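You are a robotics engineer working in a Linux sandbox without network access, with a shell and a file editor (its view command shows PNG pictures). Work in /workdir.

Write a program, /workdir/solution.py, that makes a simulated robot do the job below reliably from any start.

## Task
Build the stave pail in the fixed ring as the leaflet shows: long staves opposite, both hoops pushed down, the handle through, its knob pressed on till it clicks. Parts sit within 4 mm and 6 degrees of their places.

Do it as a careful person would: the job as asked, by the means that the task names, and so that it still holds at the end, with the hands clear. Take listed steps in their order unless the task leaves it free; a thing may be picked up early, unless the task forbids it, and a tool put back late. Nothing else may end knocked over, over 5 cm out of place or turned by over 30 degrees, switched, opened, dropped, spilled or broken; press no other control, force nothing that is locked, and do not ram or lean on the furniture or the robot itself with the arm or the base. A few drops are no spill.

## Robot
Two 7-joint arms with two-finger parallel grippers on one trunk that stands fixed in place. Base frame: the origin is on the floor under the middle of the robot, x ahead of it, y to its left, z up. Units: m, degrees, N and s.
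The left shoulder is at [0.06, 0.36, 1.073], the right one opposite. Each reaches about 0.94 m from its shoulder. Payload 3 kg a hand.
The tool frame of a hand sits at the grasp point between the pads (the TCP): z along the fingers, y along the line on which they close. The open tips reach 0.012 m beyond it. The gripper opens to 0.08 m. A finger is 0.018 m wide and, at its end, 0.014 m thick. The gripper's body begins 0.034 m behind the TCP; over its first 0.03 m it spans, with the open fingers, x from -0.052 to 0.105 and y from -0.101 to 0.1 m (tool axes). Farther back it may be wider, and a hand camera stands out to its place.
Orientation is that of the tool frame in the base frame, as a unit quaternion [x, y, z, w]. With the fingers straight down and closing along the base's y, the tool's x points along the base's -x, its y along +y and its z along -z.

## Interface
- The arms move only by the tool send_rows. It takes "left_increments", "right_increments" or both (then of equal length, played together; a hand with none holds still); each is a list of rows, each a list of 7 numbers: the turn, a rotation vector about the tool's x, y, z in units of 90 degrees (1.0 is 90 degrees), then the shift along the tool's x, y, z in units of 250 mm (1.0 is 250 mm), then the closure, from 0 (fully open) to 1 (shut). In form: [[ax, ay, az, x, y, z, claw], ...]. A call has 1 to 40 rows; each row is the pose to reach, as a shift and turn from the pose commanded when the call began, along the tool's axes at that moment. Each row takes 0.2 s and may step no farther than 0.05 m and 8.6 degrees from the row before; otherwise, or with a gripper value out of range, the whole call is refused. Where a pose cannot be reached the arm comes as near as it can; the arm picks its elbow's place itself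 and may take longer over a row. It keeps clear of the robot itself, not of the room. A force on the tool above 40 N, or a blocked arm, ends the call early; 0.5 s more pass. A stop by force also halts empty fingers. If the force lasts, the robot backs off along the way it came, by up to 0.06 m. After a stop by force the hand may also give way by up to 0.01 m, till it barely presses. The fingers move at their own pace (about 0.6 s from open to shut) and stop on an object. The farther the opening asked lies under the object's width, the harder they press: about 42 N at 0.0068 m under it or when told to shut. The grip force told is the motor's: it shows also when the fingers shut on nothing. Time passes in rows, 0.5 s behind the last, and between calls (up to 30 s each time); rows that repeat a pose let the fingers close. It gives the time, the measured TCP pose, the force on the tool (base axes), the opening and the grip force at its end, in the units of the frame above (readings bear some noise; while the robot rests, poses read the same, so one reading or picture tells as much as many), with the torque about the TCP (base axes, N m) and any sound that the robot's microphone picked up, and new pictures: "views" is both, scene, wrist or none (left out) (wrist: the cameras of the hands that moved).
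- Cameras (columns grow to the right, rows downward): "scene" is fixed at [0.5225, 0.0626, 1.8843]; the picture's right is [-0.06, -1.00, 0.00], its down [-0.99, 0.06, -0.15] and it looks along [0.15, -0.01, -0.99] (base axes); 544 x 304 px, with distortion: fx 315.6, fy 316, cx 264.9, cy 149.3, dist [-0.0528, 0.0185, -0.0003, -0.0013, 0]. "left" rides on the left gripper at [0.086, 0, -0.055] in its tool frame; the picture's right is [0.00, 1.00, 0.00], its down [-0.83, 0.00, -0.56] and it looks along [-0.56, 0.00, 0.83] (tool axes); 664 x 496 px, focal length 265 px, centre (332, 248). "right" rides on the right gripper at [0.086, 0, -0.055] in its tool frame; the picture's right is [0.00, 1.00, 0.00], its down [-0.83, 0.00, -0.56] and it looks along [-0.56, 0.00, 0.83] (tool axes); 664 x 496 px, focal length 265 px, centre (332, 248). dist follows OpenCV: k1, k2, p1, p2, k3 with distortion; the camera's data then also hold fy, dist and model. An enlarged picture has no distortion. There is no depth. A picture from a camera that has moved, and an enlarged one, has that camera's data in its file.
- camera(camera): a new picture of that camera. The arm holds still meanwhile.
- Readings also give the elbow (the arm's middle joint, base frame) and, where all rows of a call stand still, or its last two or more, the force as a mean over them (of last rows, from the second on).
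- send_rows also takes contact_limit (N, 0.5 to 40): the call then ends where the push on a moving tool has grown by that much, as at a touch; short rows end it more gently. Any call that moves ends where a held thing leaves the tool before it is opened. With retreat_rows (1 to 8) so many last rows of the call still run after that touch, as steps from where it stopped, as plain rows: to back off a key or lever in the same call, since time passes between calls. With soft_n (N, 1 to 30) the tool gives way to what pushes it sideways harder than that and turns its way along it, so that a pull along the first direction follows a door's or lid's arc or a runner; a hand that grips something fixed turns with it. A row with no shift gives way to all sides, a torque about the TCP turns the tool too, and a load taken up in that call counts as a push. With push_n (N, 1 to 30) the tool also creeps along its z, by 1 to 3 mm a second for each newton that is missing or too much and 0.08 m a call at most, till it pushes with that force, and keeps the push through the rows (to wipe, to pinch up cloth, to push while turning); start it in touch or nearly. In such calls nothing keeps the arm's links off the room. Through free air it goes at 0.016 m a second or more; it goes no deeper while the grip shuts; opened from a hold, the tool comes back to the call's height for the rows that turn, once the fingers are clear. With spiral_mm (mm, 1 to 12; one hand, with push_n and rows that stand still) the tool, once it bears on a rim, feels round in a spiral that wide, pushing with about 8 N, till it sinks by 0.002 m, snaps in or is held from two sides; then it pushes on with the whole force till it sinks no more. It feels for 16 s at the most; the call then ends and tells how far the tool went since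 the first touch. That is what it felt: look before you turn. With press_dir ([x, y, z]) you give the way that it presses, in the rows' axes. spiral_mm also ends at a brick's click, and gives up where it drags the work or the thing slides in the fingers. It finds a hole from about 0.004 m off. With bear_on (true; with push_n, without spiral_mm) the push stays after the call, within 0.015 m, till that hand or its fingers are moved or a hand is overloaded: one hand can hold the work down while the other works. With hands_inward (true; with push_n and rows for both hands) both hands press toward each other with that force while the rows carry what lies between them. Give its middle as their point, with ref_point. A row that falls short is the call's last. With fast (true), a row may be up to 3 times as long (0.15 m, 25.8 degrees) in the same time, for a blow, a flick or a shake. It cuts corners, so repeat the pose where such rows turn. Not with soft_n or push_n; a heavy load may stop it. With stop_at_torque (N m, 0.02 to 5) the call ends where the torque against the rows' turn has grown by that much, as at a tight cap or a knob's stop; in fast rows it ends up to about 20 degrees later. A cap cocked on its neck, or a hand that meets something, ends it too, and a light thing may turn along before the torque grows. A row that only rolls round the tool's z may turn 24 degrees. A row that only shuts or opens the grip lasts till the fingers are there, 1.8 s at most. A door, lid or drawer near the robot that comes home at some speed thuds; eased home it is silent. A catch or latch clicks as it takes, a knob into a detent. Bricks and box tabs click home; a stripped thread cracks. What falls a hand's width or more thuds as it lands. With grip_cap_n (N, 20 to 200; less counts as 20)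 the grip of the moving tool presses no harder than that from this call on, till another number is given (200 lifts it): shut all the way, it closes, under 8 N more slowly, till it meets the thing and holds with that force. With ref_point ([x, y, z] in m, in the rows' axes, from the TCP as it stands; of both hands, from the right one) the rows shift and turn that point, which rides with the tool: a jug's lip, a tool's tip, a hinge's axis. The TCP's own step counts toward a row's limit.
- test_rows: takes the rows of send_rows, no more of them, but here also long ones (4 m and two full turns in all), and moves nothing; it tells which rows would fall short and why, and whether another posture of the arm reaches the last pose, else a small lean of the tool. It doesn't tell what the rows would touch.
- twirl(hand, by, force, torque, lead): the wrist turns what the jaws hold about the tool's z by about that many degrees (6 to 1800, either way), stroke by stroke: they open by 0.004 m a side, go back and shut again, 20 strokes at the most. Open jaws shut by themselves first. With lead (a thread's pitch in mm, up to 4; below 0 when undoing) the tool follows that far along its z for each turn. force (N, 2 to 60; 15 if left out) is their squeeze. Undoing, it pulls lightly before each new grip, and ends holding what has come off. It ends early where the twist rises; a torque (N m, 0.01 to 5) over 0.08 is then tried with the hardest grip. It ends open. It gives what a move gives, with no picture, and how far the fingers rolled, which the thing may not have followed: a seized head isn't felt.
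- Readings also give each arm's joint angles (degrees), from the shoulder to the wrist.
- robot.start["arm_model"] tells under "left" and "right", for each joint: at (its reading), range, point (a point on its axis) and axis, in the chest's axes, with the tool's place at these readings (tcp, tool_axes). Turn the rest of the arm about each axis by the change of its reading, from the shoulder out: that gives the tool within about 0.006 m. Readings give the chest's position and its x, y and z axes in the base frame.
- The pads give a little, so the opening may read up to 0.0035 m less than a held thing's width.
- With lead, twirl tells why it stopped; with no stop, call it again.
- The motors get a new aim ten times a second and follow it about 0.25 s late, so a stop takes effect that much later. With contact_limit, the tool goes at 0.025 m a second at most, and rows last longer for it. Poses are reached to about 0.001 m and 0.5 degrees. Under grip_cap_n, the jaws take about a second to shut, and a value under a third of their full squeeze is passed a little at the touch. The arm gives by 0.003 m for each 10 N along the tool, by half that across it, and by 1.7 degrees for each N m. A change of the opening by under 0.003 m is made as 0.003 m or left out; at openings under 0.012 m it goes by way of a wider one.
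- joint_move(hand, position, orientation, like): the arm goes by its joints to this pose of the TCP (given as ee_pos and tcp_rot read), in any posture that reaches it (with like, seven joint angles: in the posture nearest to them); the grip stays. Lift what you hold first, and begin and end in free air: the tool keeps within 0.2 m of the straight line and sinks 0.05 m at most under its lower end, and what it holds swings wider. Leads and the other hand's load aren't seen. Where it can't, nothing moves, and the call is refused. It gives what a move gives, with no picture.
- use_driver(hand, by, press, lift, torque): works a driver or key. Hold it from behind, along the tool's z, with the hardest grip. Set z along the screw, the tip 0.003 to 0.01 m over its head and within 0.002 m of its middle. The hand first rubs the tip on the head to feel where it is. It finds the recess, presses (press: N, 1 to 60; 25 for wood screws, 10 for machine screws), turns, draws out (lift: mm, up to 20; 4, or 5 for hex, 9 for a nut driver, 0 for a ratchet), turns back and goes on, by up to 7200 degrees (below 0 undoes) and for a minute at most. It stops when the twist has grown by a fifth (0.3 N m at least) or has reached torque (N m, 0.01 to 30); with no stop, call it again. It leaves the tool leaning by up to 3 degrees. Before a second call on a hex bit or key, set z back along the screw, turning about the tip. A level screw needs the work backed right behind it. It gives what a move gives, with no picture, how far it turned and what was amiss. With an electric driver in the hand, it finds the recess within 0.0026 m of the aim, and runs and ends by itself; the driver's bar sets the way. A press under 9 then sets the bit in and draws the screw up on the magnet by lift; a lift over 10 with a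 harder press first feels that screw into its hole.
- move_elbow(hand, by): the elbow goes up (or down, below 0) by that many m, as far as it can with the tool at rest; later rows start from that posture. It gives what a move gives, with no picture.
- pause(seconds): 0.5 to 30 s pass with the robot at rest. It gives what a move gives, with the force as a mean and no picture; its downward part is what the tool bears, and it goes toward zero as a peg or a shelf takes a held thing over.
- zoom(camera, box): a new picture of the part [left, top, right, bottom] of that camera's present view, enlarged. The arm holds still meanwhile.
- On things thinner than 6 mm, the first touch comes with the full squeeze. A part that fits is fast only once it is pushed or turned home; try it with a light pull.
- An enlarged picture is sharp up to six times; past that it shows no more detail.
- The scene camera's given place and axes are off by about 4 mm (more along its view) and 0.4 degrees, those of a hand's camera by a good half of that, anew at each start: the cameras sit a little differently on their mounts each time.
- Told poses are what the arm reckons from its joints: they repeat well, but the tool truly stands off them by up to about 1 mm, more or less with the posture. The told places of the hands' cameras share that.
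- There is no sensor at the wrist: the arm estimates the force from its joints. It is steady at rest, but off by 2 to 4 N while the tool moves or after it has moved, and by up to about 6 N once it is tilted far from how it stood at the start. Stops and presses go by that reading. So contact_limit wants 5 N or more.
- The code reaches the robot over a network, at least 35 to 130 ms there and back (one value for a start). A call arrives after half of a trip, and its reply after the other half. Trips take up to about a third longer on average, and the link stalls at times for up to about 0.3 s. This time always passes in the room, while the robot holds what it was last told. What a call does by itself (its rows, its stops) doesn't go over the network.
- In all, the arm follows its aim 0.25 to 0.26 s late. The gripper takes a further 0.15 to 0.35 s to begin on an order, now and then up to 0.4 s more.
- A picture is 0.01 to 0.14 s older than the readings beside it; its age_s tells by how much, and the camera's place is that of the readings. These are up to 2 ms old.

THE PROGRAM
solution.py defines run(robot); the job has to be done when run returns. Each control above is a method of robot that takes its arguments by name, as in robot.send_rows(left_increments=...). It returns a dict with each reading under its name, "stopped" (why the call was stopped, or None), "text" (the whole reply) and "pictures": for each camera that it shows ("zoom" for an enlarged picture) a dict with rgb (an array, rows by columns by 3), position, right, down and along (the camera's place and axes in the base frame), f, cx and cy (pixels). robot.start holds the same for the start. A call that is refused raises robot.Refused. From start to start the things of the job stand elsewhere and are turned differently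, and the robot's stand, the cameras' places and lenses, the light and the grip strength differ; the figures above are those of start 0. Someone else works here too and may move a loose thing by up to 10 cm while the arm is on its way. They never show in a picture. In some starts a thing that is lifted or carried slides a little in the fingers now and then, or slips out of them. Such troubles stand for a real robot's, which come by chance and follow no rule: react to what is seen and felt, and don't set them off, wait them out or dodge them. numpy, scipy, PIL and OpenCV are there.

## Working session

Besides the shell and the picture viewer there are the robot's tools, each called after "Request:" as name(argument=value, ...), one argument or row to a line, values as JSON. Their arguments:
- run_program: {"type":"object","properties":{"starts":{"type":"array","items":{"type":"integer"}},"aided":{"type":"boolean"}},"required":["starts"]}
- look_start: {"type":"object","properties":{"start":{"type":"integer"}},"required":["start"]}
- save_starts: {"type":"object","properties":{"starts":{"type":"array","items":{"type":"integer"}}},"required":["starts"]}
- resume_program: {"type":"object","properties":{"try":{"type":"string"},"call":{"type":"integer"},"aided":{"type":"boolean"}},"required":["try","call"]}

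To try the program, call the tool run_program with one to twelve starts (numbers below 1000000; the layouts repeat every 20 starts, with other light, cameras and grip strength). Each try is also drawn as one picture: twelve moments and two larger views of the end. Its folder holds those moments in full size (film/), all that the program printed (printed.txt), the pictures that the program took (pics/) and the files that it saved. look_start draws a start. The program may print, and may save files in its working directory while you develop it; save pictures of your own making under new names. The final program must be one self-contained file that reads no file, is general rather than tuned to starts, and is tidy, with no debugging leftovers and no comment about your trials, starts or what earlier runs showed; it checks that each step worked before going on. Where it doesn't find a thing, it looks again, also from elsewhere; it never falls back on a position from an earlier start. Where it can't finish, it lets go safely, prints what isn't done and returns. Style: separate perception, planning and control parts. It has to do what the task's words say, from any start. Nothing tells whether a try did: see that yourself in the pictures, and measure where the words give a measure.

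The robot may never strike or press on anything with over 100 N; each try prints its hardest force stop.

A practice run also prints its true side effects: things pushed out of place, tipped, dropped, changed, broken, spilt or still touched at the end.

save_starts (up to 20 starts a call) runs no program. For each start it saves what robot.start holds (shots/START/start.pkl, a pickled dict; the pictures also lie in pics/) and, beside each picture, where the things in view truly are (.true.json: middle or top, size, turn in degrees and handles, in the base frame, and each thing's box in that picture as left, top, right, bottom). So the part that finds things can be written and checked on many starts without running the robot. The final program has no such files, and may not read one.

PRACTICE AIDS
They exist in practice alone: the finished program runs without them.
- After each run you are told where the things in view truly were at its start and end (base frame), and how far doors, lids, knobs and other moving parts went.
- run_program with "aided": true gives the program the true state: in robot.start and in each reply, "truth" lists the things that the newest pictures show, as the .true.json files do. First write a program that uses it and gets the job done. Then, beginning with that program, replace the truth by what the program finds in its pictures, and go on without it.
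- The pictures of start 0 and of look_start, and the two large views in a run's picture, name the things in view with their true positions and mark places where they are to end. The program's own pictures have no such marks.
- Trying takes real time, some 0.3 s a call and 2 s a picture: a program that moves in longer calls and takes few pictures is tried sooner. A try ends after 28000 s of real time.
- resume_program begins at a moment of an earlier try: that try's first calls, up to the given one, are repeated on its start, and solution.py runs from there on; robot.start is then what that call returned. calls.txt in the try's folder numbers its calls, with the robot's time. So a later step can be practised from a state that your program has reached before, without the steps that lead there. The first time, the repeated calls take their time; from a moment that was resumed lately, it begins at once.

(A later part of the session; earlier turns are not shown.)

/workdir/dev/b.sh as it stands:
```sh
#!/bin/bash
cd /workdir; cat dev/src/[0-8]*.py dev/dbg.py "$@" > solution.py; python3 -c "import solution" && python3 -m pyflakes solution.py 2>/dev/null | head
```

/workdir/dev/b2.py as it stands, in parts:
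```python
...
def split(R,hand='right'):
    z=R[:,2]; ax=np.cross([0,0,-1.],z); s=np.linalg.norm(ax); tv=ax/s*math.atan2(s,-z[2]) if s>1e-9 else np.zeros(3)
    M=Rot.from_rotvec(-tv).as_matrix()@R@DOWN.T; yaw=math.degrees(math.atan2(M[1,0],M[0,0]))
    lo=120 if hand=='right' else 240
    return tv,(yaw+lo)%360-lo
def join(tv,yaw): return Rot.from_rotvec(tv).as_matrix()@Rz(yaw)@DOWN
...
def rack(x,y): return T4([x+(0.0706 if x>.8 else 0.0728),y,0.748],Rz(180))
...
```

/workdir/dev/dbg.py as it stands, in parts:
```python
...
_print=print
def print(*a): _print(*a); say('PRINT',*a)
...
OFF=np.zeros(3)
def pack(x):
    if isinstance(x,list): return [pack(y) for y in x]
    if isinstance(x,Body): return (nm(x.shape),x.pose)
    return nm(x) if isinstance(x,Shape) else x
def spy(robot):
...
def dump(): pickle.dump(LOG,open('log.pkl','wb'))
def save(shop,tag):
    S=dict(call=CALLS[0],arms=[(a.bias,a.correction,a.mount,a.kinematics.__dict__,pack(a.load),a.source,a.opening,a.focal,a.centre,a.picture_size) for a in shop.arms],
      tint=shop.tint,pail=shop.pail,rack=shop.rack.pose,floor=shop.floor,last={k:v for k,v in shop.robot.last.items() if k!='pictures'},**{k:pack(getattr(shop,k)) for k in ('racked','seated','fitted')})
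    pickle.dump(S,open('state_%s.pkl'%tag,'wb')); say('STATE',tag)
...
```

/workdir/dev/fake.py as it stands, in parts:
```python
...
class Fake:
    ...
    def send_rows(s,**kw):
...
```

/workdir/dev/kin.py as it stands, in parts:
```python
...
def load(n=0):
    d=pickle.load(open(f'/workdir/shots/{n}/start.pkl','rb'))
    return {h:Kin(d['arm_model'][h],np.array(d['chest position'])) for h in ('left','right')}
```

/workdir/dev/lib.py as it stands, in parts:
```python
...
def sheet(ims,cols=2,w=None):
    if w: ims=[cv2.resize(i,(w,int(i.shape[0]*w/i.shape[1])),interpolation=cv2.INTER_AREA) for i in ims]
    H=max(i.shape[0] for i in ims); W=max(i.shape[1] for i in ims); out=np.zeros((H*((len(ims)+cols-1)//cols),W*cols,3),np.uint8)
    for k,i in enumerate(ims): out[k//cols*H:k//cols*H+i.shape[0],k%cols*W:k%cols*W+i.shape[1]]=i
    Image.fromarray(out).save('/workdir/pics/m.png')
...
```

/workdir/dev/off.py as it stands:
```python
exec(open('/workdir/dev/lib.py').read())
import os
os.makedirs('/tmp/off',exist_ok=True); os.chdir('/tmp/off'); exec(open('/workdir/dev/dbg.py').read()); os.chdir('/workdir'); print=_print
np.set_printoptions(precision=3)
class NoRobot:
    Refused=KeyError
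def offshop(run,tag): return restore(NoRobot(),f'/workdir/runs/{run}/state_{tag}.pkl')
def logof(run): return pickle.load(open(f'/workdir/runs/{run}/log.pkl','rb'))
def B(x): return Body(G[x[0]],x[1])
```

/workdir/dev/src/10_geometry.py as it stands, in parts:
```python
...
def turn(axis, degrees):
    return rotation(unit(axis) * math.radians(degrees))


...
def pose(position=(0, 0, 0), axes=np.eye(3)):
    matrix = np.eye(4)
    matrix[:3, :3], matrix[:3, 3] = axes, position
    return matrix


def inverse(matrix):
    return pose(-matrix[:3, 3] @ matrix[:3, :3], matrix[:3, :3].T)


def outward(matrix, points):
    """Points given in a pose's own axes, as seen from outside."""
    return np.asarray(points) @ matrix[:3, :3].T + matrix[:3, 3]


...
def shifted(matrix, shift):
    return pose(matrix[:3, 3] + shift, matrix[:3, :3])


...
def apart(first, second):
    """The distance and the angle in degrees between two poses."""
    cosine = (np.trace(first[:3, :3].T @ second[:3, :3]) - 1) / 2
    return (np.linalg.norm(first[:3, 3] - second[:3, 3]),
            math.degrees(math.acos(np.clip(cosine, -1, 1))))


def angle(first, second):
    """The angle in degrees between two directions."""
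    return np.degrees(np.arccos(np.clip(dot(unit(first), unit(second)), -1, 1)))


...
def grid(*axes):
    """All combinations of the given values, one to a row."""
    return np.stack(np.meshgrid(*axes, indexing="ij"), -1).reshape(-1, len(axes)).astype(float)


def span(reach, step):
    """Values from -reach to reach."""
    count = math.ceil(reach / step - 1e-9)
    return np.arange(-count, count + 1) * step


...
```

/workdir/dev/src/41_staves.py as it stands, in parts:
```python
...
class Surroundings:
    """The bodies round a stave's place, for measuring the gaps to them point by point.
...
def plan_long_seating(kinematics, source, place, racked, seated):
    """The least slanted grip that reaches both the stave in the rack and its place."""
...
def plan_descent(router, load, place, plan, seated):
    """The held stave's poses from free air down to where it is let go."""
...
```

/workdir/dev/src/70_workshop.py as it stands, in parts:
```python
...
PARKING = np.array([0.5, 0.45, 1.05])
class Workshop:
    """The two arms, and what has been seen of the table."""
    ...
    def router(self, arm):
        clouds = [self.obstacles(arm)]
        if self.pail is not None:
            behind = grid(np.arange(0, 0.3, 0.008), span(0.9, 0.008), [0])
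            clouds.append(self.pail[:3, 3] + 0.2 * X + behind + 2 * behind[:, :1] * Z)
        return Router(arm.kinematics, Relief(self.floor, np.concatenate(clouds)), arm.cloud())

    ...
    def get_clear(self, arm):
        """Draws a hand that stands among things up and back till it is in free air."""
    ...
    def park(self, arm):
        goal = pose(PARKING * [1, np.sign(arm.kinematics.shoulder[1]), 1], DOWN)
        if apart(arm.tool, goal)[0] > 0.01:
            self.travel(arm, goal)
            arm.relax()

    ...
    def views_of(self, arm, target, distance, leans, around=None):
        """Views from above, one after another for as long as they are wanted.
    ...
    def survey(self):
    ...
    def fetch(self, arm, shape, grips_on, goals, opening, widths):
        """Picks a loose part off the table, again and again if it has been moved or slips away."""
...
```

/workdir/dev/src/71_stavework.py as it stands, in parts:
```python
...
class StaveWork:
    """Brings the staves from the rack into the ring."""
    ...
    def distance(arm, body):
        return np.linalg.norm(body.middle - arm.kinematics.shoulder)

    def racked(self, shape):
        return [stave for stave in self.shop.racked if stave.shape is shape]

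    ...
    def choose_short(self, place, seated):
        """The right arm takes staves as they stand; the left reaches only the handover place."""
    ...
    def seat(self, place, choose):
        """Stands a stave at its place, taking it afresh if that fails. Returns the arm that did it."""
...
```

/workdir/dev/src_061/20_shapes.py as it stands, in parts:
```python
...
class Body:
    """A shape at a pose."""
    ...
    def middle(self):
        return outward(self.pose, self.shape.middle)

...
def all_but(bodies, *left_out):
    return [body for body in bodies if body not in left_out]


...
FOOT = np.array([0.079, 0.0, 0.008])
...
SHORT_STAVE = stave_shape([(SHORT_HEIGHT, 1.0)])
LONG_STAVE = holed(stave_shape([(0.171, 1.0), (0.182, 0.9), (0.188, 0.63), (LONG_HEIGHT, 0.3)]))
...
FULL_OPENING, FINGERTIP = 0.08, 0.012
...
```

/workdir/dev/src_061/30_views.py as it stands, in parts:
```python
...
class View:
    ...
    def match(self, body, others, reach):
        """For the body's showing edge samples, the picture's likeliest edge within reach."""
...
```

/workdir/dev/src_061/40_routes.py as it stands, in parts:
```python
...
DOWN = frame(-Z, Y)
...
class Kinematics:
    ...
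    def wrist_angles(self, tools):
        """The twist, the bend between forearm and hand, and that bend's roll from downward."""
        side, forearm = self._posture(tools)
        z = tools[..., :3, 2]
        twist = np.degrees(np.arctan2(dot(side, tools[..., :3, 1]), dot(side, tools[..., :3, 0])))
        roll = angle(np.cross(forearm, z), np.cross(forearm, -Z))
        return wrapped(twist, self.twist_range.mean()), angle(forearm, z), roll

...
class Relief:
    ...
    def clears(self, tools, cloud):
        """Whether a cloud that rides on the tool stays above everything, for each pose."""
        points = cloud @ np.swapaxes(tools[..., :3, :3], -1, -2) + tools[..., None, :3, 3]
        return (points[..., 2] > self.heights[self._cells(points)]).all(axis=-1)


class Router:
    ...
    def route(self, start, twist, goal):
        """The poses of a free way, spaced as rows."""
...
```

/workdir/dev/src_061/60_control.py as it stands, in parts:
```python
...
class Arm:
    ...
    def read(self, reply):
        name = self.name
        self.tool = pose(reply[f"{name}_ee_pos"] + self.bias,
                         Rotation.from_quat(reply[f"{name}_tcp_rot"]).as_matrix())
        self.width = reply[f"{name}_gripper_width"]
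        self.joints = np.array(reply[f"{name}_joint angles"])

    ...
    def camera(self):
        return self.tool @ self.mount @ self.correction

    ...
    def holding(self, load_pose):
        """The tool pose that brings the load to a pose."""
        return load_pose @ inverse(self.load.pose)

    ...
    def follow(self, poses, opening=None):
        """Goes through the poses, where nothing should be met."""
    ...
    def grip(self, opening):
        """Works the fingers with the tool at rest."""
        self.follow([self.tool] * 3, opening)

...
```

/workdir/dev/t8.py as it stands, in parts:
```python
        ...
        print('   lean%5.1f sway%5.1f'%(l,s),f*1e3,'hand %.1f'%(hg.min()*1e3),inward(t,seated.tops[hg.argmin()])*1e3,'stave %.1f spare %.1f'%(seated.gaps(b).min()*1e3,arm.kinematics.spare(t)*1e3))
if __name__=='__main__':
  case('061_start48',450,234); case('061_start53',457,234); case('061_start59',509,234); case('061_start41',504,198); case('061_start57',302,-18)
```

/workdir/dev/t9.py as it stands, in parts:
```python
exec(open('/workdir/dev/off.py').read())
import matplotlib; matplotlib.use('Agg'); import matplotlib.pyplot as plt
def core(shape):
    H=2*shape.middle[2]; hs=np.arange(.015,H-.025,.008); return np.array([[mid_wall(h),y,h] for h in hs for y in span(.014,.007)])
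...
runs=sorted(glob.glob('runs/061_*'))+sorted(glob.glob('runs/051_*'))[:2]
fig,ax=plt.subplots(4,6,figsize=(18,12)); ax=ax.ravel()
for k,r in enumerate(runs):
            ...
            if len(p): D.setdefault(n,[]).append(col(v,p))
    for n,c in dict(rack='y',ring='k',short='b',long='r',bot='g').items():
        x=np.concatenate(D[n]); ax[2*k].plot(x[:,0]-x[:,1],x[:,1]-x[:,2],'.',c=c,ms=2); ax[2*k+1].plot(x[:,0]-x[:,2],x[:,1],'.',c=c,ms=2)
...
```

```bash
cd /workdir; python3 - <<'E'
s=open('dev/t9.py').read()
s=s.replace("import matplotlib; matplotlib.use('Agg'); import matplotlib.pyplot as plt\n","").replace("fig,ax=plt.subplots(4,6,figsize=(18,12)); ax=ax.ravel()","ims=[]")
s=s[:s.index("    for n,c in dict(rack")]+'''    a=np.full((220,440,3),255,np.uint8); a[:,220]=0; a[0]=0; a[:,0]=0
    for n,c in dict(rack=(200,180,0),ring=(0,0,0),short=(0,0,255),long=(255,0,0),bot=(0,200,0)).items():
        x=np.concatenate(D[n])
        for p in x:
            cv2.circle(a,(int((p[0]-p[1])*200+10),int(210-(p[1]-p[2])*200)),0,c); cv2.circle(a,(int(220+(p[0]-p[2])*130),int(220-(p[1]-3)*80)),0,c)
    ims.append(a)
sheet(ims,3)
'''
open('dev/t9.py','w').write(s)
E
python3 dev/t9.py
```

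```text
(no output)
```

View /workdir/pics/m.png

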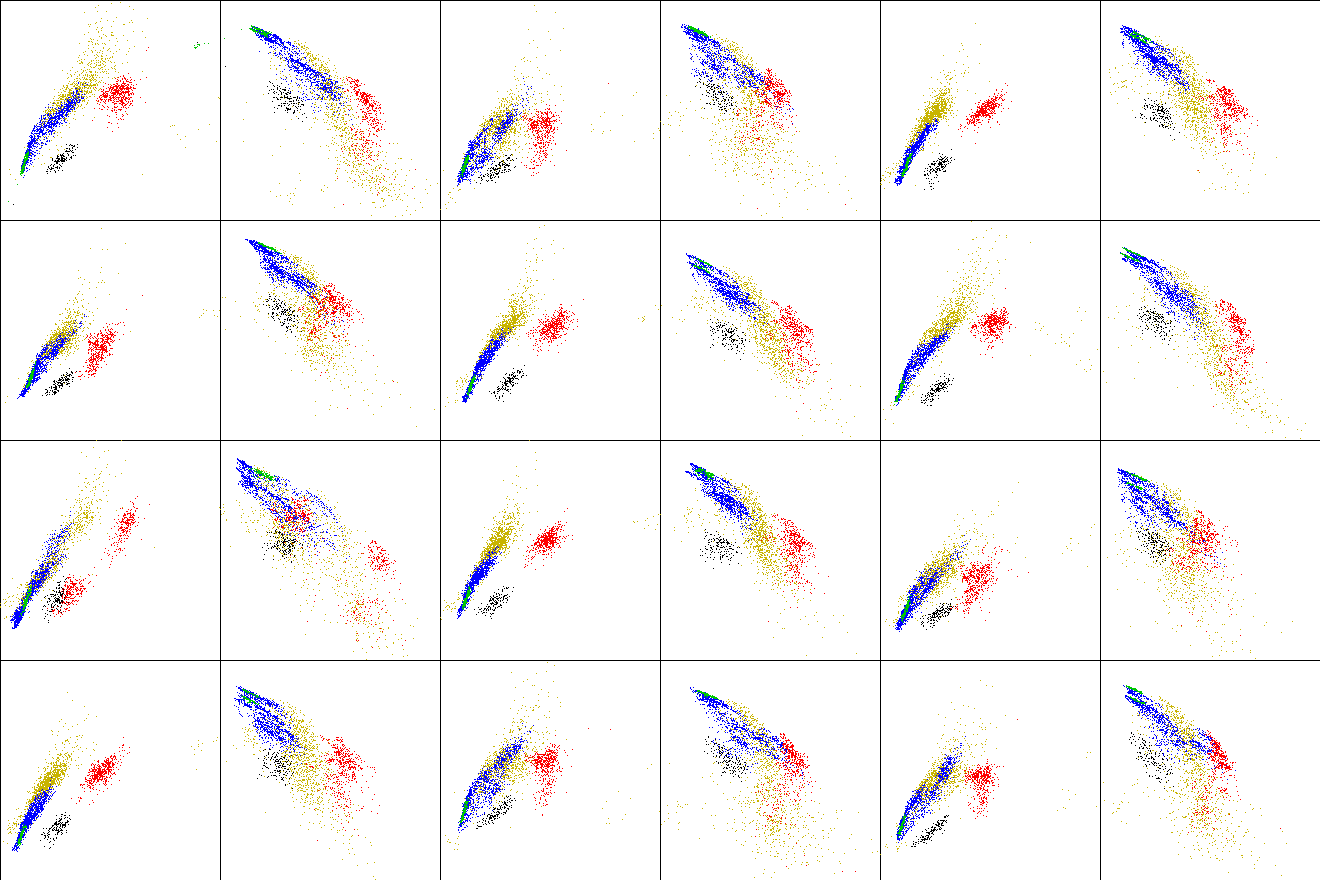

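```bash
cd /workdir; cat > dev/m4.py <<'E'
def drop(shop,arm,goal,rng):
    shop.get_clear(arm); route=shop.router(arm).route(arm.tool,arm.twist,goal)[:36]
    k=0 if rng.random()<.2 else rng.integers(0,len(route)); part=(route+[route[-1]]*4)[:k+4]
    while apart(arm.tool,part[-1])[1]>150: arm.follow(part[:3]); part=part[3:]; k-=3
    rows=arm.rows(part); op=arm.width+.012
    for r in rows[max(k-1,0):]: r[6]=1-op/FULL_OPENING
    arm.read(shop.robot.send_rows(**{arm.name+'_increments':rows})); arm.load=None; arm.opening=op; arm.grip(op)
def run(robot):
    R=spy(robot); shop=Workshop(R); shop.survey(); W=StaveWork(shop); rng=np.random.default_rng(int(abs(robot.start['left_ee_pos'][0])*1e6+robot.start['pictures']['left']['rgb'].sum())%99991)
    W.handover=min(W.racked(SHORT_STAVE), key=lambda s: W.distance(shop.left, s)).pose; OFF[:]=np.array([.81,.1,.755])-shop.pail[:3,3]
    data=[]; missing=[]; save(shop,'0')
    for d in W.LONG_PLACES+W.SHORT_PLACES:
        place=shop.pail@pose(axes=turn(Z,d)); choose=W.choose_long if d in W.LONG_PLACES else W.choose_short
        try:
            if rng.random()>(.55 if d in W.LONG_PLACES else .4): W.seat(place,choose); continue
            seated=Surroundings(shop.seated,place); arm,stave,plan=choose(place,seated); W.fetch(arm,stave,plan.grip)
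            drop(shop,arm,arm.holding(plan_descent(shop.router(arm),arm.load,place,plan,seated)[0]),rng); missing.append(stave)
        except Trouble as t:
            _print('trouble',t); break
        shop.keep_out=outward(shop.pail,grid(span(.2,.01),np.arange(-.45,.15,.01),[.2])); shop.park(shop.left)
        views=list(shop.views_of(shop.right,shop.rack.middle+.03*Z,.33,((.3,-.5),(.1,0),(.6,0),(.3,.5))))
        views+=shop.views_of(shop.right,outward(shop.pail,[0,0,.03]),.33,((.3,-.5),(.1,0),(.4,.5)))
        shop.park(shop.right); shop.keep_out=np.zeros((0,3)); truth=R.camera(camera='scene')['truth']; save(shop,'d%d'%len(data))
        data.append(dict(views=[v.rec for v in views],truth=truth,missing=pack(missing),off=OFF.copy(),tag='d%d'%len(data))); pickle.dump(data,open('drops.pkl','wb'))
        if len(data)>=4: break
E
dev/b.sh dev/m4.py
```

```text
(no output)
```

Request:
run_program(
  starts=[60,61,62,63,64,65,66,67],
  aided=true,
)

```text
start 60: the program ran to its end; ended at 909 s after 642 calls; force stops 0; side effects: none; picture: runs/063_start60/film.png
truly, at the start (base frame, m): long stave middle [0.854, -0.263, 0.843], turned -180.0 degrees; short stave middle [0.785, -0.18, 0.81], turned -180.0 degrees; short stave middle [0.785, -0.097, 0.81], turned -180.0 degrees; short stave middle [0.717, -0.263, 0.81], turned -180.0 degrees; short stave middle [0.717, -0.18, 0.81], turned -180.0 degrees; long stave middle [0.854, -0.097, 0.843], turned -180.0 degrees; short stave middle [0.717, -0.097, 0.81], turned -180.0 degrees; short stave middle [0.649, -0.263, 0.81], turned -180.0 degrees; short stave middle [0.649, -0.18, 0.81], turned -180.0 degrees; short stave middle [0.649, -0.097, 0.81], turned -180.0 degrees; broad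 hoop middle [0.87, 0.335, 0.749], turned -90.0 degrees; narrow hoop middle [0.761, 0.514, 0.746], turned -86.0 degrees; pail handle middle [0.644, 0.134, 0.758], turned 0.0 degrees; handle knob middle [0.674, -0.003, 0.75], turned 25.0 degrees; pail bottom middle [0.81, 0.1, 0.761], turned -90.0 degrees
truly, at the end (base frame, m): long stave middle [0.809, 0.119, 0.776], turned -90.0 degrees; short stave middle [0.881, 0.121, 0.817], turned 17.0 degrees; short stave middle [0.679, -0.164, 0.779], turned 16.0 degrees; short stave middle [0.769, -0.259, 0.781], turned 176.0 degrees; short stave middle [0.722, -0.18, 0.811], turned 180.0 degrees; long stave middle [1.011, -0.092, 0.746], turned -108.0 degrees; short stave middle [0.854, 0.16, 0.817], turned 54.0 degrees; short stave middle [-0.198, -0.061, 0.053], turned -30.0 degrees; short stave middle [0.766, 0.159, 0.817], turned 126.0 degrees; short stave middle [0.844, 0.087, 0.782], turned -7.0 degrees; broad hoop middle [0.87, 0.335, 0.749], turned -90.0 degrees; narrow hoop middle [0.761, 0.514, 0.746], turned -86.0 degrees; pail handle middle [0.644, 0.134, 0.758], turned 0.0 degrees; handle knob middle [0.674, -0.003, 0.75], turned 25.0 degrees
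The stave stands 22 mm high; trying again
The stave stands 17 mm high; trying again
The stave stands 27 mm high; trying again
The stave stands 23 mm high; trying again
The stave stands 9 mm high; trying again
The stave stands 9 mm high; trying again
The stave stands 6 mm high; trying again
The stave stands 8 mm high; trying again
The stave stands 7 mm high; trying again
The stave stands 8 mm high; trying again
Seating a stave: its tongue does not find the groove
The stave stands 8 mm high; trying again
The stave stands 7 mm high; trying again

start 61: the program ran to its end; ended at 680 s after 470 calls; force stops 0; side effects: none; picture: runs/063_start61/film.png
truly, at the start (base frame, m): long stave middle [0.854, -0.263, 0.843], turned -180.0 degrees; short stave middle [0.785, -0.18, 0.81], turned -180.0 degrees; short stave middle [0.785, -0.097, 0.81], turned -180.0 degrees; short stave middle [0.717, -0.263, 0.81], turned -180.0 degrees; short stave middle [0.717, -0.18, 0.81], turned -180.0 degrees; long stave middle [0.854, -0.097, 0.843], turned -180.0 degrees; short stave middle [0.717, -0.097, 0.81], turned -180.0 degrees; short stave middle [0.649, -0.263, 0.81], turned -180.0 degrees; short stave middle [0.649, -0.18, 0.81], turned -180.0 degrees; short stave middle [0.649, -0.097, 0.81], turned -180.0 degrees; broad hoop middle [0.87, 0.335, 0.749], turned -90.0 degrees; narrow hoop middle [0.688, 0.414, 0.746], turned -86.0 degrees; pail handle middle [0.644, 0.134, 0.758], turned 0.0 degrees; handle knob middle [0.671, 0.014, 0.75], turned -19.0 degrees
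truly, at the end (base frame, m): long stave middle [0.807, 0.032, 0.85], turned -93.0 degrees; short stave middle [0.609, 0.003, 0.746], turned -137.0 degrees; short stave middle [0.884, 0.064, 0.791], turned 57.0 degrees; short stave middle [0.717, -0.263, 0.81], turned -180.0 degrees; short stave middle [0.716, -0.18, 0.81], turned -180.0 degrees; long stave middle [0.944, 0.101, 0.746], turned -74.0 degrees; short stave middle [0.712, -0.091, 0.779], turned 169.0 degrees; short stave middle [0.649, -0.263, 0.81], turned -180.0 degrees; short stave middle [0.649, -0.18, 0.81], turned -180.0 degrees; short stave middle [0.851, 0.035, 0.818], turned -58.0 degrees; broad hoop middle [0.87, 0.335, 0.749], turned -90.0 degrees; narrow hoop middle [0.688, 0.414, 0.746], turned -86.0 degrees; pail handle middle [0.646, 0.134, 0.758], turned -180.0 degrees; handle knob middle [0.671, 0.014, 0.75], turned -19.0 degrees

start 62: the program ran to its end; ended at 692 s after 459 calls; force stops 0; side effects: none; picture: runs/063_start62/film.png
truly, at the start (base frame, m): long stave middle [0.854, -0.263, 0.843], turned -180.0 degrees; short stave middle [0.785, -0.18, 0.81], turned -180.0 degrees; short stave middle [0.785, -0.097, 0.81], turned -180.0 degrees; short stave middle [0.717, -0.263, 0.81], turned -180.0 degrees; short stave middle [0.717, -0.18, 0.81], turned -180.0 degrees; long stave middle [0.854, -0.097, 0.843], turned -180.0 degrees; short stave middle [0.717, -0.097, 0.81], turned -180.0 degrees; short stave middle [0.649, -0.263, 0.81], turned -180.0 degrees; short stave middle [0.649, -0.18, 0.81], turned -180.0 degrees; short stave middle [0.649, -0.097, 0.81], turned -180.0 degrees; broad hoop middle [0.882, 0.308, 0.749], turned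 -89.0 degrees; narrow hoop middle [0.685, 0.489, 0.746], turned -94.0 degrees; pail handle middle [0.644, 0.134, 0.758], turned 0.0 degrees; handle knob middle [0.639, -0.006, 0.75], turned -2.0 degrees; pail bottom middle [0.81, 0.1, 0.761], turned -90.0 degrees
truly, at the end (base frame, m): long stave middle [0.805, 0.031, 0.85], turned -94.0 degrees; short stave middle [0.771, 0.147, 0.777], turned -53.0 degrees; short stave middle [0.879, 0.078, 0.817], turned -18.0 degrees; short stave middle [0.717, -0.263, 0.81], turned 179.0 degrees; short stave middle [0.722, -0.181, 0.811], turned 180.0 degrees; long stave middle [0.967, -0.161, 0.747], turned 143.0 degrees; short stave middle [0.685, -0.179, 0.768], turned 176.0 degrees; short stave middle [0.649, -0.263, 0.81], turned -180.0 degrees; short stave middle [0.649, -0.18, 0.81], turned -180.0 degrees; short stave middle [0.852, 0.04, 0.817], turned -55.0 degrees; broad hoop middle [0.882, 0.308, 0.749], turned -89.0 degrees; narrow hoop middle [0.685, 0.489, 0.746], turned -94.0 degrees; pail handle middle [0.644, 0.134, 0.758], turned 0.0 degrees; handle knob middle [0.639, -0.006, 0.75], turned -2.0 degrees; pail bottom middle [0.81, 0.101, 0.761], turned -90.0 degrees
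Taking a stave: it slipped out of the fingers
Taking a stave: the fingers did not close on it
Taking a stave: the fingers did not close on it
Taking a stave: the fingers did not close on it
Taking a stave: the fingers did not close on it
Taking a stave: the fingers did not close on it
trouble a stave could not be taken from the rack

start 63: the program ran to its end; ended at 869 s after 592 calls; force stops 0; side effects: pail stave3 on the floor; picture: runs/063_start63/film.png
truly, at the start (base frame, m): long stave middle [0.854, -0.263, 0.843], turned -180.0 degrees; short stave middle [0.785, -0.18, 0.81], turned -180.0 degrees; short stave middle [0.785, -0.097, 0.81], turned -180.0 degrees; short stave middle [0.717, -0.263, 0.81], turned -180.0 degrees; short stave middle [0.717, -0.18, 0.81], turned -180.0 degrees; long stave middle [0.854, -0.097, 0.843], turned -180.0 degrees; short stave middle [0.717, -0.097, 0.81], turned -180.0 degrees; short stave middle [0.649, -0.263, 0.81], turned -180.0 degrees; short stave middle [0.649, -0.18, 0.81], turned -180.0 degrees; short stave middle [0.649, -0.097, 0.81], turned -180.0 degrees; broad hoop middle [0.876, 0.328, 0.749], turned -88.0 degrees; narrow hoop middle [0.692, 0.483, 0.746], turned -90.0 degrees; pail handle middle [0.644, 0.134, 0.758], turned 0.0 degrees; handle knob middle [0.693, -0.025, 0.75], turned -7.0 degrees; pail bottom middle [0.81, 0.1, 0.761], turned -90.0 degrees
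truly, at the end (base frame, m): long stave middle [0.95, -0.141, 0.747], turned -129.0 degrees; short stave middle [0.792, -0.043, 0.78], turned 167.0 degrees; short stave middle [0.879, 0.124, 0.817], turned 18.0 degrees; short stave middle [0.668, -0.301, 0.006], turned -119.0 degrees; short stave middle [0.717, -0.18, 0.81], turned -180.0 degrees; long stave middle [0.812, 0.162, 0.85], turned 90.0 degrees; short stave middle [0.717, -0.097, 0.81], turned -180.0 degrees; short stave middle [0.85, 0.045, 0.818], turned -54.0 degrees; short stave middle [0.771, 0.044, 0.818], turned -126.0 degrees; short stave middle [0.787, 0.104, 0.774], turned -72.0 degrees; broad hoop middle [0.876, 0.328, 0.749], turned -88.0 degrees; narrow hoop middle [0.692, 0.483, 0.746], turned -90.0 degrees; pail handle middle [0.644, 0.134, 0.758], turned 0.0 degrees; handle knob middle [0.074, 0.176, 0.057], turned 176.0 degrees
Taking a stave: it slipped out of the fingers
Taking a stave: it slipped out of the fingers
Taking a stave: it slipped out of the fingers
The stave stands 28 mm high; trying again
The stave stands 25 mm high; trying again
The stave stands 28 mm high; trying again
The stave stands 13 mm high; trying again
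The stave stands 29 mm high; trying again
Seating a stave: its tongue does not find the groove

start 64: the program ran to its end; ended at 1332 s after 992 calls; force stops 0; side effects: none; picture: runs/063_start64/film.png
truly, at the start (base frame, m): long stave middle [0.854, -0.263, 0.843], turned -180.0 degrees; short stave middle [0.785, -0.18, 0.81], turned -180.0 degrees; short stave middle [0.785, -0.097, 0.81], turned -180.0 degrees; short stave middle [0.717, -0.263, 0.81], turned -180.0 degrees; short stave middle [0.717, -0.18, 0.81], turned -180.0 degrees; long stave middle [0.854, -0.097, 0.843], turned -180.0 degrees; short stave middle [0.717, -0.097, 0.81], turned -180.0 degrees; short stave middle [0.649, -0.263, 0.81], turned -180.0 degrees; short stave middle [0.649, -0.18, 0.81], turned -180.0 degrees; short stave middle [0.649, -0.097, 0.81], turned -180.0 degrees; broad hoop middle [0.882, 0.335, 0.749], turned -87.0 degrees; narrow hoop middle [0.686, 0.45, 0.746], turned -98.0 degrees; pail handle middle [0.644, 0.134, 0.758], turned 0.0 degrees; handle knob middle [0.681, 0.003, 0.75], turned 25.0 degrees; pail bottom middle [0.81, 0.1, 0.761], turned -90.0 degrees
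truly, at the end (base frame, m): long stave middle [0.768, 0.146, 0.777], turned -66.0 degrees; short stave middle [0.853, 0.16, 0.817], turned 55.0 degrees; short stave middle [0.881, 0.121, 0.817], turned 16.0 degrees; short stave middle [0.716, -0.263, 0.81], turned -180.0 degrees; short stave middle [0.717, -0.18, 0.81], turned -180.0 degrees; long stave middle [1.002, -0.072, 0.747], turned -92.0 degrees; short stave middle [0.717, -0.097, 0.81], turned -180.0 degrees; short stave middle [0.854, 0.04, 0.817], turned -53.0 degrees; short stave middle [0.766, 0.041, 0.817], turned -126.0 degrees; short stave middle [0.828, 0.092, 0.783], turned -10.0 degrees; broad hoop middle [0.882, 0.335, 0.749], turned -87.0 degrees; narrow hoop middle [0.686, 0.45, 0.746], turned -98.0 degrees; pail handle middle [0.644, 0.134, 0.758], turned 0.0 degrees; handle knob middle [0.681, 0.003, 0.75], turned 25.0 degrees; pail bottom middle [0.809, 0.1, 0.761], turned -90.0 degrees
gue does not find the groove
The stave stands 22 mm high; trying again
The stave stands 10 mm high; trying again
The stave stands 23 mm high; trying again
The stave stands 23 mm high; trying again
The stave stands 23 mm high; trying again
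The stave stands 22 mm high; trying again
The stave stands 23 mm high; trying again
Seating a stave: its tongue does not find the groove
The stave stands 12 mm high; trying again
The stave stands 7 mm high; trying again
The stave stands 8 mm high; trying again
The stave stands 14 mm high; trying again
The stave stands 14 mm high; trying again
The stave stands 7 mm high; trying again
The stave stands 13 mm high; trying again
The stave stands 9 mm high; trying again
Seating a stave: its tongue does not find the groove
The stave stands 3 mm high; trying again
The stave stands 23 mm high; trying again
The stave stands 24 mm high; trying again
The stave stands 24 mm high; trying again
The stave stands 24 mm high; trying again
The stave stands 23 mm high; trying again
Seating a stave: its tongue does not find the groove
The stave stands 24 mm high; trying again
The stave stands 24 mm high; trying again
The stave stands 23 mm high; trying again
The stave stands 24 mm high; trying again
The stave stands 25 mm high; trying again
Seating a stave: its tongue does not find the groove
The stave stands 23 mm high; trying again
The stave stands 24 mm high; trying again
The stave stands 23 mm high; trying again
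The stave stands 24 mm high; trying again
The stave stands 24 mm high; trying again
Seating a stave: its tongue does not find the groove
The stave stands 24 mm high; trying again
The stave stands 24 mm high; trying again
The stave stands 23 mm high; trying again
The stave stands 24 mm high; trying again
The stave stands 23 mm high; trying again
Seating a stave: its tongue does not find the groove
The stave stands 17 mm high; trying again
The stave stands 18 mm high; trying again
The stave stands 24 mm high; trying again
The stave stands 24 mm high; trying again
The stave stands 24 mm high; trying again
The stave stands 25 mm high; trying again
The stave stands 24 mm high; trying again
Seating a stave: its tongue does not find the groove
The stave stands 24 mm high; trying again
The stave stands 24 mm high; trying again
The stave stands 24 mm high; trying again
The stave stands 24 mm high; trying again
The stave stands 24 mm high; trying again
Seating a stave: its tongue does not find the groove
trouble a stave could not be seated

start 65: the program ran to its end; ended at 588 s after 423 calls; force stops 0; side effects: none; picture: runs/063_start65/film.png
truly, at the start (base frame, m): long stave middle [0.854, -0.263, 0.843], turned -180.0 degrees; short stave middle [0.785, -0.18, 0.81], turned -180.0 degrees; short stave middle [0.785, -0.097, 0.81], turned -180.0 degrees; short stave middle [0.717, -0.263, 0.81], turned -180.0 degrees; short stave middle [0.717, -0.18, 0.81], turned -180.0 degrees; long stave middle [0.854, -0.097, 0.843], turned -180.0 degrees; short stave middle [0.717, -0.097, 0.81], turned -180.0 degrees; short stave middle [0.649, -0.263, 0.81], turned -180.0 degrees; short stave middle [0.649, -0.18, 0.81], turned -180.0 degrees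; short stave middle [0.649, -0.097, 0.81], turned -180.0 degrees; broad hoop middle [0.925, 0.348, 0.749], turned -99.0 degrees; narrow hoop middle [0.708, 0.396, 0.746], turned -96.0 degrees; pail handle middle [0.644, 0.134, 0.758], turned 0.0 degrees; handle knob middle [0.603, 0.009, 0.75], turned 9.0 degrees; pail bottom middle [0.81, 0.1, 0.761], turned -90.0 degrees
truly, at the end (base frame, m): long stave middle [0.769, 0.1, 0.778], turned -12.0 degrees; short stave middle [0.705, -0.036, 0.768], turned 82.0 degrees; short stave middle [0.88, 0.122, 0.817], turned 18.0 degrees; short stave middle [0.717, -0.263, 0.81], turned -180.0 degrees; short stave middle [0.716, -0.18, 0.81], turned -179.0 degrees; long stave middle [0.899, -0.147, 0.772], turned 7.0 degrees; short stave middle [0.722, -0.097, 0.811], turned -180.0 degrees; short stave middle [0.853, 0.04, 0.817], turned -54.0 degrees; short stave middle [0.649, -0.18, 0.81], turned -180.0 degrees; short stave middle [0.731, -0.152, 0.796], turned -137.0 degrees; broad hoop middle [0.925, 0.348, 0.749], turned -99.0 degrees; narrow hoop middle [0.708, 0.396, 0.746], turned -96.0 degrees; pail handle middle [0.644, 0.134, 0.758], turned 0.0 degrees; handle knob middle [0.603, 0.009, 0.75], turned 9.0 degrees

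start 66: the program ran to its end; ended at 291 s after 198 calls; force stops 0; side effects: pail stave5 is still touched; picture: runs/063_start66/film.png
truly, at the start (base frame, m): long stave middle [0.854, -0.263, 0.843], turned -180.0 degrees; short stave middle [0.785, -0.18, 0.81], turned -180.0 degrees; short stave middle [0.785, -0.097, 0.81], turned -180.0 degrees; short stave middle [0.717, -0.263, 0.81], turned -180.0 degrees; short stave middle [0.717, -0.18, 0.81], turned -180.0 degrees; long stave middle [0.854, -0.097, 0.843], turned -180.0 degrees; short stave middle [0.717, -0.097, 0.81], turned -180.0 degrees; short stave middle [0.649, -0.263, 0.81], turned -180.0 degrees; short stave middle [0.649, -0.18, 0.81], turned -180.0 degrees; short stave middle [0.649, -0.097, 0.81], turned -180.0 degrees; broad hoop middle [0.889, 0.372, 0.749], turned -98.0 degrees; narrow hoop middle [0.669, 0.491, 0.746], turned -90.0 degrees; pail handle middle [0.644, 0.134, 0.758], turned 0.0 degrees; handle knob middle [0.599, -0.008, 0.75], turned 1.0 degrees; pail bottom middle [0.81, 0.1, 0.761], turned -90.0 degrees
truly, at the end (base frame, m): long stave middle [0.808, 0.122, 0.776], turned -88.0 degrees; short stave middle [0.785, -0.18, 0.81], turned -180.0 degrees; short stave middle [0.785, -0.097, 0.81], turned -180.0 degrees; short stave middle [0.717, -0.263, 0.81], turned -180.0 degrees; short stave middle [0.717, -0.18, 0.81], turned -180.0 degrees; long stave middle [0.81, 0.172, 0.896], turned 90.0 degrees; short stave middle [0.717, -0.097, 0.81], turned -180.0 degrees; short stave middle [0.649, -0.263, 0.81], turned -180.0 degrees; short stave middle [0.649, -0.18, 0.81], turned -180.0 degrees; short stave middle [0.649, -0.097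, 0.81], turned -180.0 degrees; broad hoop middle [0.889, 0.372, 0.749], turned -98.0 degrees; narrow hoop middle [0.669, 0.491, 0.746], turned -90.0 degrees; pail handle middle [0.644, 0.134, 0.758], turned 0.0 degrees; pail bottom middle [0.81, 0.101, 0.761], turned -90.0 degrees; leaflet middle [1.115, 0.111, 0.873], turned -86.0 degrees
The stave stands 24 mm high; trying again
The stave stands 24 mm high; trying again
The stave stands 24 mm high; trying again
The stave stands 24 mm high; trying again
The stave stands 24 mm high; trying again
Seating a stave: its tongue does not find the groove
trouble there is no free way for the hand

start 67: the program ran to its end; ended at 284 s after 187 calls; force stops 0; side effects: none; picture: runs/063_start67/film.png
truly, at the start (base frame, m): long stave middle [0.854, -0.263, 0.843], turned -180.0 degrees; short stave middle [0.785, -0.18, 0.81], turned -180.0 degrees; short stave middle [0.785, -0.097, 0.81], turned -180.0 degrees; short stave middle [0.717, -0.263, 0.81], turned -180.0 degrees; short stave middle [0.717, -0.18, 0.81], turned -180.0 degrees; long stave middle [0.854, -0.097, 0.843], turned -180.0 degrees; short stave middle [0.717, -0.097, 0.81], turned -180.0 degrees; short stave middle [0.649, -0.263, 0.81], turned -180.0 degrees; short stave middle [0.649, -0.18, 0.81], turned -180.0 degrees; short stave middle [0.649, -0.097, 0.81], turned -180.0 degrees; broad hoop middle [0.895, 0.337, 0.749], turned -84.0 degrees; narrow hoop middle [0.693, 0.359, 0.746], turned -90.0 degrees; pail handle middle [0.644, 0.134, 0.758], turned 0.0 degrees; handle knob middle [0.63, 0.007, 0.75], turned 25.0 degrees; pail bottom middle [0.81, 0.1, 0.761], turned -90.0 degrees
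truly, at the end (base frame, m): long stave middle [0.863, -0.254, 0.843], turned -180.0 degrees; short stave middle [0.785, -0.18, 0.81], turned -180.0 degrees; short stave middle [0.785, -0.097, 0.81], turned -180.0 degrees; short stave middle [0.717, -0.263, 0.81], turned -180.0 degrees; short stave middle [0.717, -0.18, 0.81], turned -180.0 degrees; long stave middle [0.854, -0.097, 0.843], turned -180.0 degrees; short stave middle [0.717, -0.097, 0.81], turned -180.0 degrees; short stave middle [0.649, -0.263, 0.81], turned -180.0 degrees; short stave middle [0.649, -0.18, 0.81], turned -180.0 degrees; short stave middle [0.649, -0.097, 0.81], turned -180.0 degrees; broad hoop middle [0.895, 0.337, 0.749], turned -84.0 degrees; narrow hoop middle [0.693, 0.359, 0.746], turned -90.0 degrees; pail handle middle [0.644, 0.134, 0.758], turned 0.0 degrees; handle knob middle [0.63, 0.007, 0.75], turned 25.0 degrees; leaflet middle [1.11, -0.012, 0.873], turned -100.0 degrees; pail bottom middle [0.81, 0.1, 0.761], turned -90.0 degrees
Taking a stave: it slipped out of the fingers
Taking a stave: the fingers did not close on it
Taking a stave: the fingers did not close on it
Taking a stave: the fingers did not close on it
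Taking a stave: the fingers did not close on it
Taking a stave: the fingers did not close on it
trouble a stave could not be taken from the rack
```

```bash
cd /workdir; for r in 67 62 63; do echo == $r; grep -n "left the tool" -B1 -A5 runs/063_start$r/dbg.txt | cut -c1-160 | head -24; done; ls runs/063_start67/pics | tail -5
```

```text
== 67
6-[98] racked lean -0.3 sway -0.0 foot [-0.2 -0.9 -0.3] sup 0.76 vs truth [ 1.   0.5 -0.4] tilt 0/0.3
7:[101]     STOP stopped in row 5 (right hand): the held thing left the tool; the comma [0.4, 1.0, -0.2] [1.3, -0.3, 0.5]
8-[101] PRINT Taking a stave: it slipped out of the fingers
9-[107] racked lean -6.2 sway -0.1 foot [ 0.  -9.9  0. ] sup 0.70 vs truth [ 0.6  0.5 -1.3] tilt 6/6.2
10-[113] racked lean -6.0 sway -0.1 foot [-0.  -0.3  0.7] sup 0.76 vs truth [ 0.4  0.8 -0.5] tilt 6/6.0
11-[116] PRINT Taking a stave: the fingers did not close on it
12-[123] racked lean -6.2 sway -0.1 foot [0.4 0.7 0. ] sup 0.77 vs truth [ 0.2  0.1 -1.3] tilt 6/6.2
== 62
27-[374] racked lean 0.1 sway 0.0 foot [0.1 0.2 0.2] sup 0.85 vs truth [-0.9 -0.2  0.8] tilt 0/0.1
28:[377]     STOP stopped in row 5 (right hand): the held thing left the tool; the comma [-0.3, -0.8, -0.7] [-1.9, 0.1, -0.3]
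29-[377] PRINT Taking a stave: it slipped out of the fingers
30-[383] racked lean 7.7 sway -0.0 foot [ 0.6 15.5 -0.1] sup 0.54 vs truth [-13.6  68.3  -0.3] tilt 6/7.7
31-[389] racked lean 1.0 sway -0.0 foot [-0.4 13.9 -0.1] sup 0.46 vs truth [-6.2 54.3 -0.4] tilt 6/1.0
32-[391] PRINT Taking a stave: the fingers did not close on it
33-[398] racked lean 7.3 sway 0.0 foot [  0.6 -10.6  -0. ] sup 0.51 vs truth [-13.2  65.1  -0.3] tilt 6/7.3
== 63
14-[226] racked lean -0.1 sway -0.0 foot [-0.3 -0.6  0. ] sup 0.86 vs truth [-0.3  0.   0.6] tilt 0/0.1
15:[229]     STOP stopped in row 5 (left hand): the held thing left the tool; the comman [1.1, 0.1, 0.2] [2.4, -0.2, 0.8]
16-[229] PRINT Taking a stave: it slipped out of the fingers
17-[235] racked lean 10.5 sway 0.0 foot [ -0.1 -16.2   0. ] sup 0.60 vs truth [-10.7  17.3   0.7] tilt 0/10.5
18-[241] racked lean -0.1 sway -0.1 foot [-1.  15.6  0. ] sup 0.82 vs truth [0.4 1.4 0.6] tilt 0/0.2
19-[245]     heard: thud
20-[292] STATE d1
21-[298] racked lean 0.1 sway -0.0 foot [-0.3 -0.5 -0. ] sup 0.87 vs truth [-0.7  0.3  0.6] tilt 0/0.1
22:[301]     STOP stopped in row 4 (right hand): the held thing left the tool; the comma [0.8, -0.8, 1.3] [2.6, -0.3, 0.9]
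23-[301] PRINT Taking a stave: it slipped out of the fingers
24-[307] racked lean -5.7 sway -0.1 foot [0.4 1.4 0.2] sup 0.69 vs truth [ 0.1 -0.  -1. ] tilt 6/5.7
25-[313] racked lean -5.7 sway 0.1 foot [ 0.4 -0.   0.3] sup 0.80 vs truth [ 0.1  0.2 -0.9] tilt 6/5.7
26-[322] held SHO shift [-0.2  2.3 -0.2] turn [ 0.6 -0.2  0. ] sup 0.81 vs truth [0.2 0.3 0.3] tilt 0/0.7
27-[324] held SHO shift [ 0.3 -0.2 -0.1] turn [ 0.2  0.  -0. ] sup 0.80 vs truth [-0.6  0.1 -0.4] tilt 0/0.1
--
37-[450] racked lean -0.1 sway -0.1 foot [ 0.1 -0.2 -0. ] sup 0.87 vs truth [-0.4 -0.1  0.6] tilt 0/0.1
38:[453]     STOP stopped in row 5 (right hand): the held thing left the tool; the comma [2.3, -2.8, 0.0] [2.1, 0.1, 0.8]
39-[453] PRINT Taking a stave: it slipped out of the fingers
40-[459] racked lean 6.9 sway -0.0 foot [ 0.9  2.5 -0.1] sup 0.66 vs truth [-7.9  2.5  0.8] tilt 0/6.9
41-[465] racked lean -0.1 sway -0.1 foot [-0.2  2.3  0. ] sup 0.84 vs truth [-0.2  0.   0.6] tilt 0/0.1
42-[473] held SHO shift [-2.6 -0.7  0.9] turn [-0.   2.3 -0.4] sup 0.84 vs truth [-0.2 -0.5 -0.2] tilt 3/2.6
43-[475] held SHO shift [-1.1 -0.1  0.6] turn [-0.1  0.8 -0.2] sup 0.89 vs truth [ 0.1 -0.9  0. ] tilt 1/1.3
202_zoom.png
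209_zoom.json
209_zoom.png
220_zoom.json
220_zoom.png
```

```bash
cd /workdir; python3 - <<'E'
import glob,re,numpy as np
for f in sorted(glob.glob('runs/04[5-9]*/dbg.txt')+glob.glob('runs/05[01]*/dbg.txt')+glob.glob('runs/06[13]*/dbg.txt')):
    out=[];n=0
    for l in open(f):
        m=re.match(r'\[(\d+)\] held (\w+) shift \[(.*?)\] turn \[(.*?)\]',l)
        if m:
            s=np.array(m[3].split(),float); t=np.array(m[4].split(),float); n+=1
            if np.linalg.norm(s)>3.2 or np.linalg.norm(t)>3: out.append('%s:%s(%s|%s)'%(m[1],m[2][0],','.join('%.0f'%x for x in s),','.join('%.0f'%x for x in t)))
        if 'left the tool' in l: out.append(l.split(']')[0][1:]+':OUT')
    print(f[5:-8],n,' '.join(out)[:230])
E
```

```text
045_start1 0 
046_start1 15 
047_start10 0 
047_start12 0 
047_start2 0 
047_start3 0 
047_start5 0 
047_start7 0 
048_start3 104 793:H(3,-0,-2|-0,-1,1) 805:H(-3,-0,1|-0,1,-0) 817:H(6,0,-1|0,-4,-0) 985:K(0,-1,1|-0,6,0) 1270:K(3,-0,-3|-0,1,0)
048_start5 83 852:K(0,-1,1|-0,-4,-0) 921:K(1,0,-1|0,7,-0) 926:K(-0,-0,-0|-1,11,0) 988:K(1,-2,0|0,6,-0) 996:K(0,1,-2|0,-9,-0) 1017:K(0,-0,0|-0,12,0) 1127:K(-0,-0,1|0,-3,0) 1136:K(2,0,-3|0,0,0)
049_start3 22 
050_start5 19 
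051_start20 1 104:OUT
051_start22 3 
051_start29 27 365:S(-4,-0,0|0,2,-0)
051_start31 62 107:L(-4,1,3|-1,1,-2) 334:OUT 483:S(-4,-0,-1|0,2,-0) 836:H(0,-0,-1|-0,-5,0)
051_start32 63 
051_start36 67 
061_start41 64 
061_start44 79 
061_start46 33 508:OUT
061_start48 67 
061_start53 68 497:S(-0,-1,-8|1,11,1) 504:S(-9,2,6|-2,-13,-2) 506:S(-4,0,-2|0,2,-0) 529:S(-6,-1,2|-0,-11,0) 534:S(-3,0,-5|1,10,-1)
061_start54 68 815:H(-1,-0,1|-0,6,0)
061_start55 13 98:L(0,-0,14|-6,0,-6) 104:L(-8,1,-8|1,2,-2) 106:L(-8,-1,-13|-1,-14,1) 124:L(1,2,-1|-6,-0,-3) 145:L(4,1,-6|-0,-2,0) 151:L(8,-2,-4|-0,-0,0) 157:L(-3,2,8|6,4,6) 169:L(3,-2,-4|-0,-2,0)
061_start57 83 240:S(1,0,-3|0,-1,-0) 300:S(5,-1,1|-0,-3,-1) 450:S(4,1,-4|1,-1,1) 591:S(-5,0,2|-0,2,-0) 597:S(-4,-0,0|-0,2,0)
061_start58 4 154:OUT
061_start59 69 547:S(-9,2,-4|-1,11,-1) 555:S(-2,-1,4|1,-10,0)
063_start60 31 355:S(-11,-1,-3|1,0,-0) 506:S(-3,-1,-2|-0,0,-0)
063_start61 10 
063_start62 10 218:S(4,0,-0|-0,-3,1) 377:OUT
063_start63 20 229:OUT 301:OUT 453:OUT 510:S(-5,-0,2|-0,3,-0)
063_start64 92 324:S(-11,-1,-3|0,-0,-1) 384:S(-11,-0,-4|-0,-0,-1)
063_start65 8 327:S(-11,0,-3|0,-0,-1)
063_start66 8 
063_start67 0 101:OUT
```

```bash
cd /workdir; cat > dev/t10.py <<'E'
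exec(open('/workdir/dev/off.py').read())
def carry(shop,arm,stave,grip,goalf,name):
    for a in shop.arms: a.tool=pose(PARKING*[1,np.sign(a.kinematics.shoulder[1]),1],DOWN); a.load=None
    shop.racked.remove(stave); arm.tool=shifted(stave.pose@grip,.06*Z); arm.load=Body(stave.shape,inverse(grip)); arm.opening=0; arm.width=.01 if stave.shape is SHORT_STAVE else .043
    r=shop.router(arm); up=0
    while not r.relief.clears(shifted(arm.tool,.003*Z),r.cloud): arm.tool=shifted(arm.tool,.01*Z); up+=10
    route=[arm.tool]+r.route(arm.tool,arm.kinematics.wrist_angles(arm.tool)[0],arm.holding(goalf()))
    feet=np.array([outward(t@arm.load.pose,FOOT) for t in route])*1e3-[0,0,748]
    print(name,arm.name[0],'up',up,len(route),' '.join('%.0f,%.0f,%.0f'%tuple(f) for f in feet[np.linspace(0,len(feet)-1,6).astype(int)]),'max',round(feet[:,2].max()))
    arm.load=None
def sim(order,pick_long):
    shop=offshop('061_start48','0'); W=StaveWork(shop); W.handover=min(W.racked(SHORT_STAVE), key=lambda s: W.distance(shop.left, s)).pose
    def fetch(arm,stave,grip): W._g=(stave,grip)
    def put(arm,place):
        carry(shop,arm,*W._g,lambda:shifted(place,.06*Z),'  hand'); s=Body(SHORT_STAVE,place); shop.racked.append(s); return s
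    W.fetch,W.put_in_rack=fetch,put
    for d in order:
        place=shop.pail@pose(axes=turn(Z,d)); seated=Surroundings(shop.seated,place)
        if abs(d)==90:
            stave=pick_long(W.racked(LONG_STAVE),key=lambda b:b.middle[1]); racked=Surroundings(all_but(shop.racked,stave),stave.pose)
            plans={arm:plan_long_seating(arm.kinematics,stave.pose,place,racked,seated) for arm in shop.arms}; arm=min(plans,key=lambda a:plans[a].cost); plan=plans[arm]
            print('   cost',plan.cost,'slant',angle(plan.grip[:3,2],-Z))
        else: arm,stave,plan=W.choose_short(place,seated)
        carry(shop,arm,stave,plan.grip,lambda:plan_descent(shop.router(arm),arm.load,place,plan,seated)[0],d); stave.pose=place; shop.seated.append(stave)
if __name__=='__main__':
    sim(StaveWork.LONG_PLACES+StaveWork.SHORT_PLACES,min); sim((90,-90),max)
E
python3 dev/t10.py
```

```text
   cost 0.030568827601949566 slant 46.99999999999999
-90 r up 0 46 846,-263,68 921,-127,154 967,-23,213 1005,-25,214 955,-39,130 809,21,60 max 226
   cost 0.012596094637596495 slant 61.0
90 l up 0 47 846,-97,68 826,-188,152 890,-173,262 977,-35,270 968,110,157 809,180,60 max 285
-54 l up 0 21 643,-97,68 674,-55,112 709,-17,156 749,18,200 794,54,245 860,38,210 max 256
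  hand r up 0 8 778,-97,68 765,-61,81 752,-25,94 715,-16,98 691,-43,88 643,-97,68 max 108
-18 l up 0 29 643,-97,68 700,-14,126 769,82,196 812,106,209 851,92,187 885,80,165 max 220
  hand r up 0 11 778,-180,68 754,-149,135 729,-118,202 702,-102,202 672,-99,135 643,-97,68 max 235
18 l up 0 24 643,-97,68 668,-40,93 698,25,125 739,63,140 814,95,145 884,129,150 max 150
  hand r up 0 3 710,-97,68 710,-97,68 710,-97,68 677,-97,68 677,-97,68 643,-97,68 max 68
54 l up 0 20 643,-97,68 674,-50,99 718,17,141 765,85,182 816,153,224 860,171,210 max 245
234 r up 0 12 643,-263,68 630,-248,133 658,-184,150 686,-121,167 714,-58,184 758,36,210 max 210
126 r up 0 43 643,-180,68 705,-100,101 735,2,147 727,99,185 721,146,198 758,163,210 max 210
198 r up 0 11 710,-263,68 674,-212,106 688,-140,121 702,-67,135 716,5,150 730,78,165 max 165
162 r up 0 10 710,-180,68 709,-141,80 706,-63,103 703,14,127 710,78,142 725,128,150 max 150
   cost 0.012596094637596495 slant 61.0
90 l up 0 47 846,-97,68 845,-198,134 924,-187,237 1002,-49,244 974,103,143 809,180,60 max 255
   cost 0.030568827601949566 slant 46.99999999999999
-90 r up 0 45 846,-263,68 867,-80,141 951,21,238 992,0,229 947,-26,135 809,21,60 max 247
```

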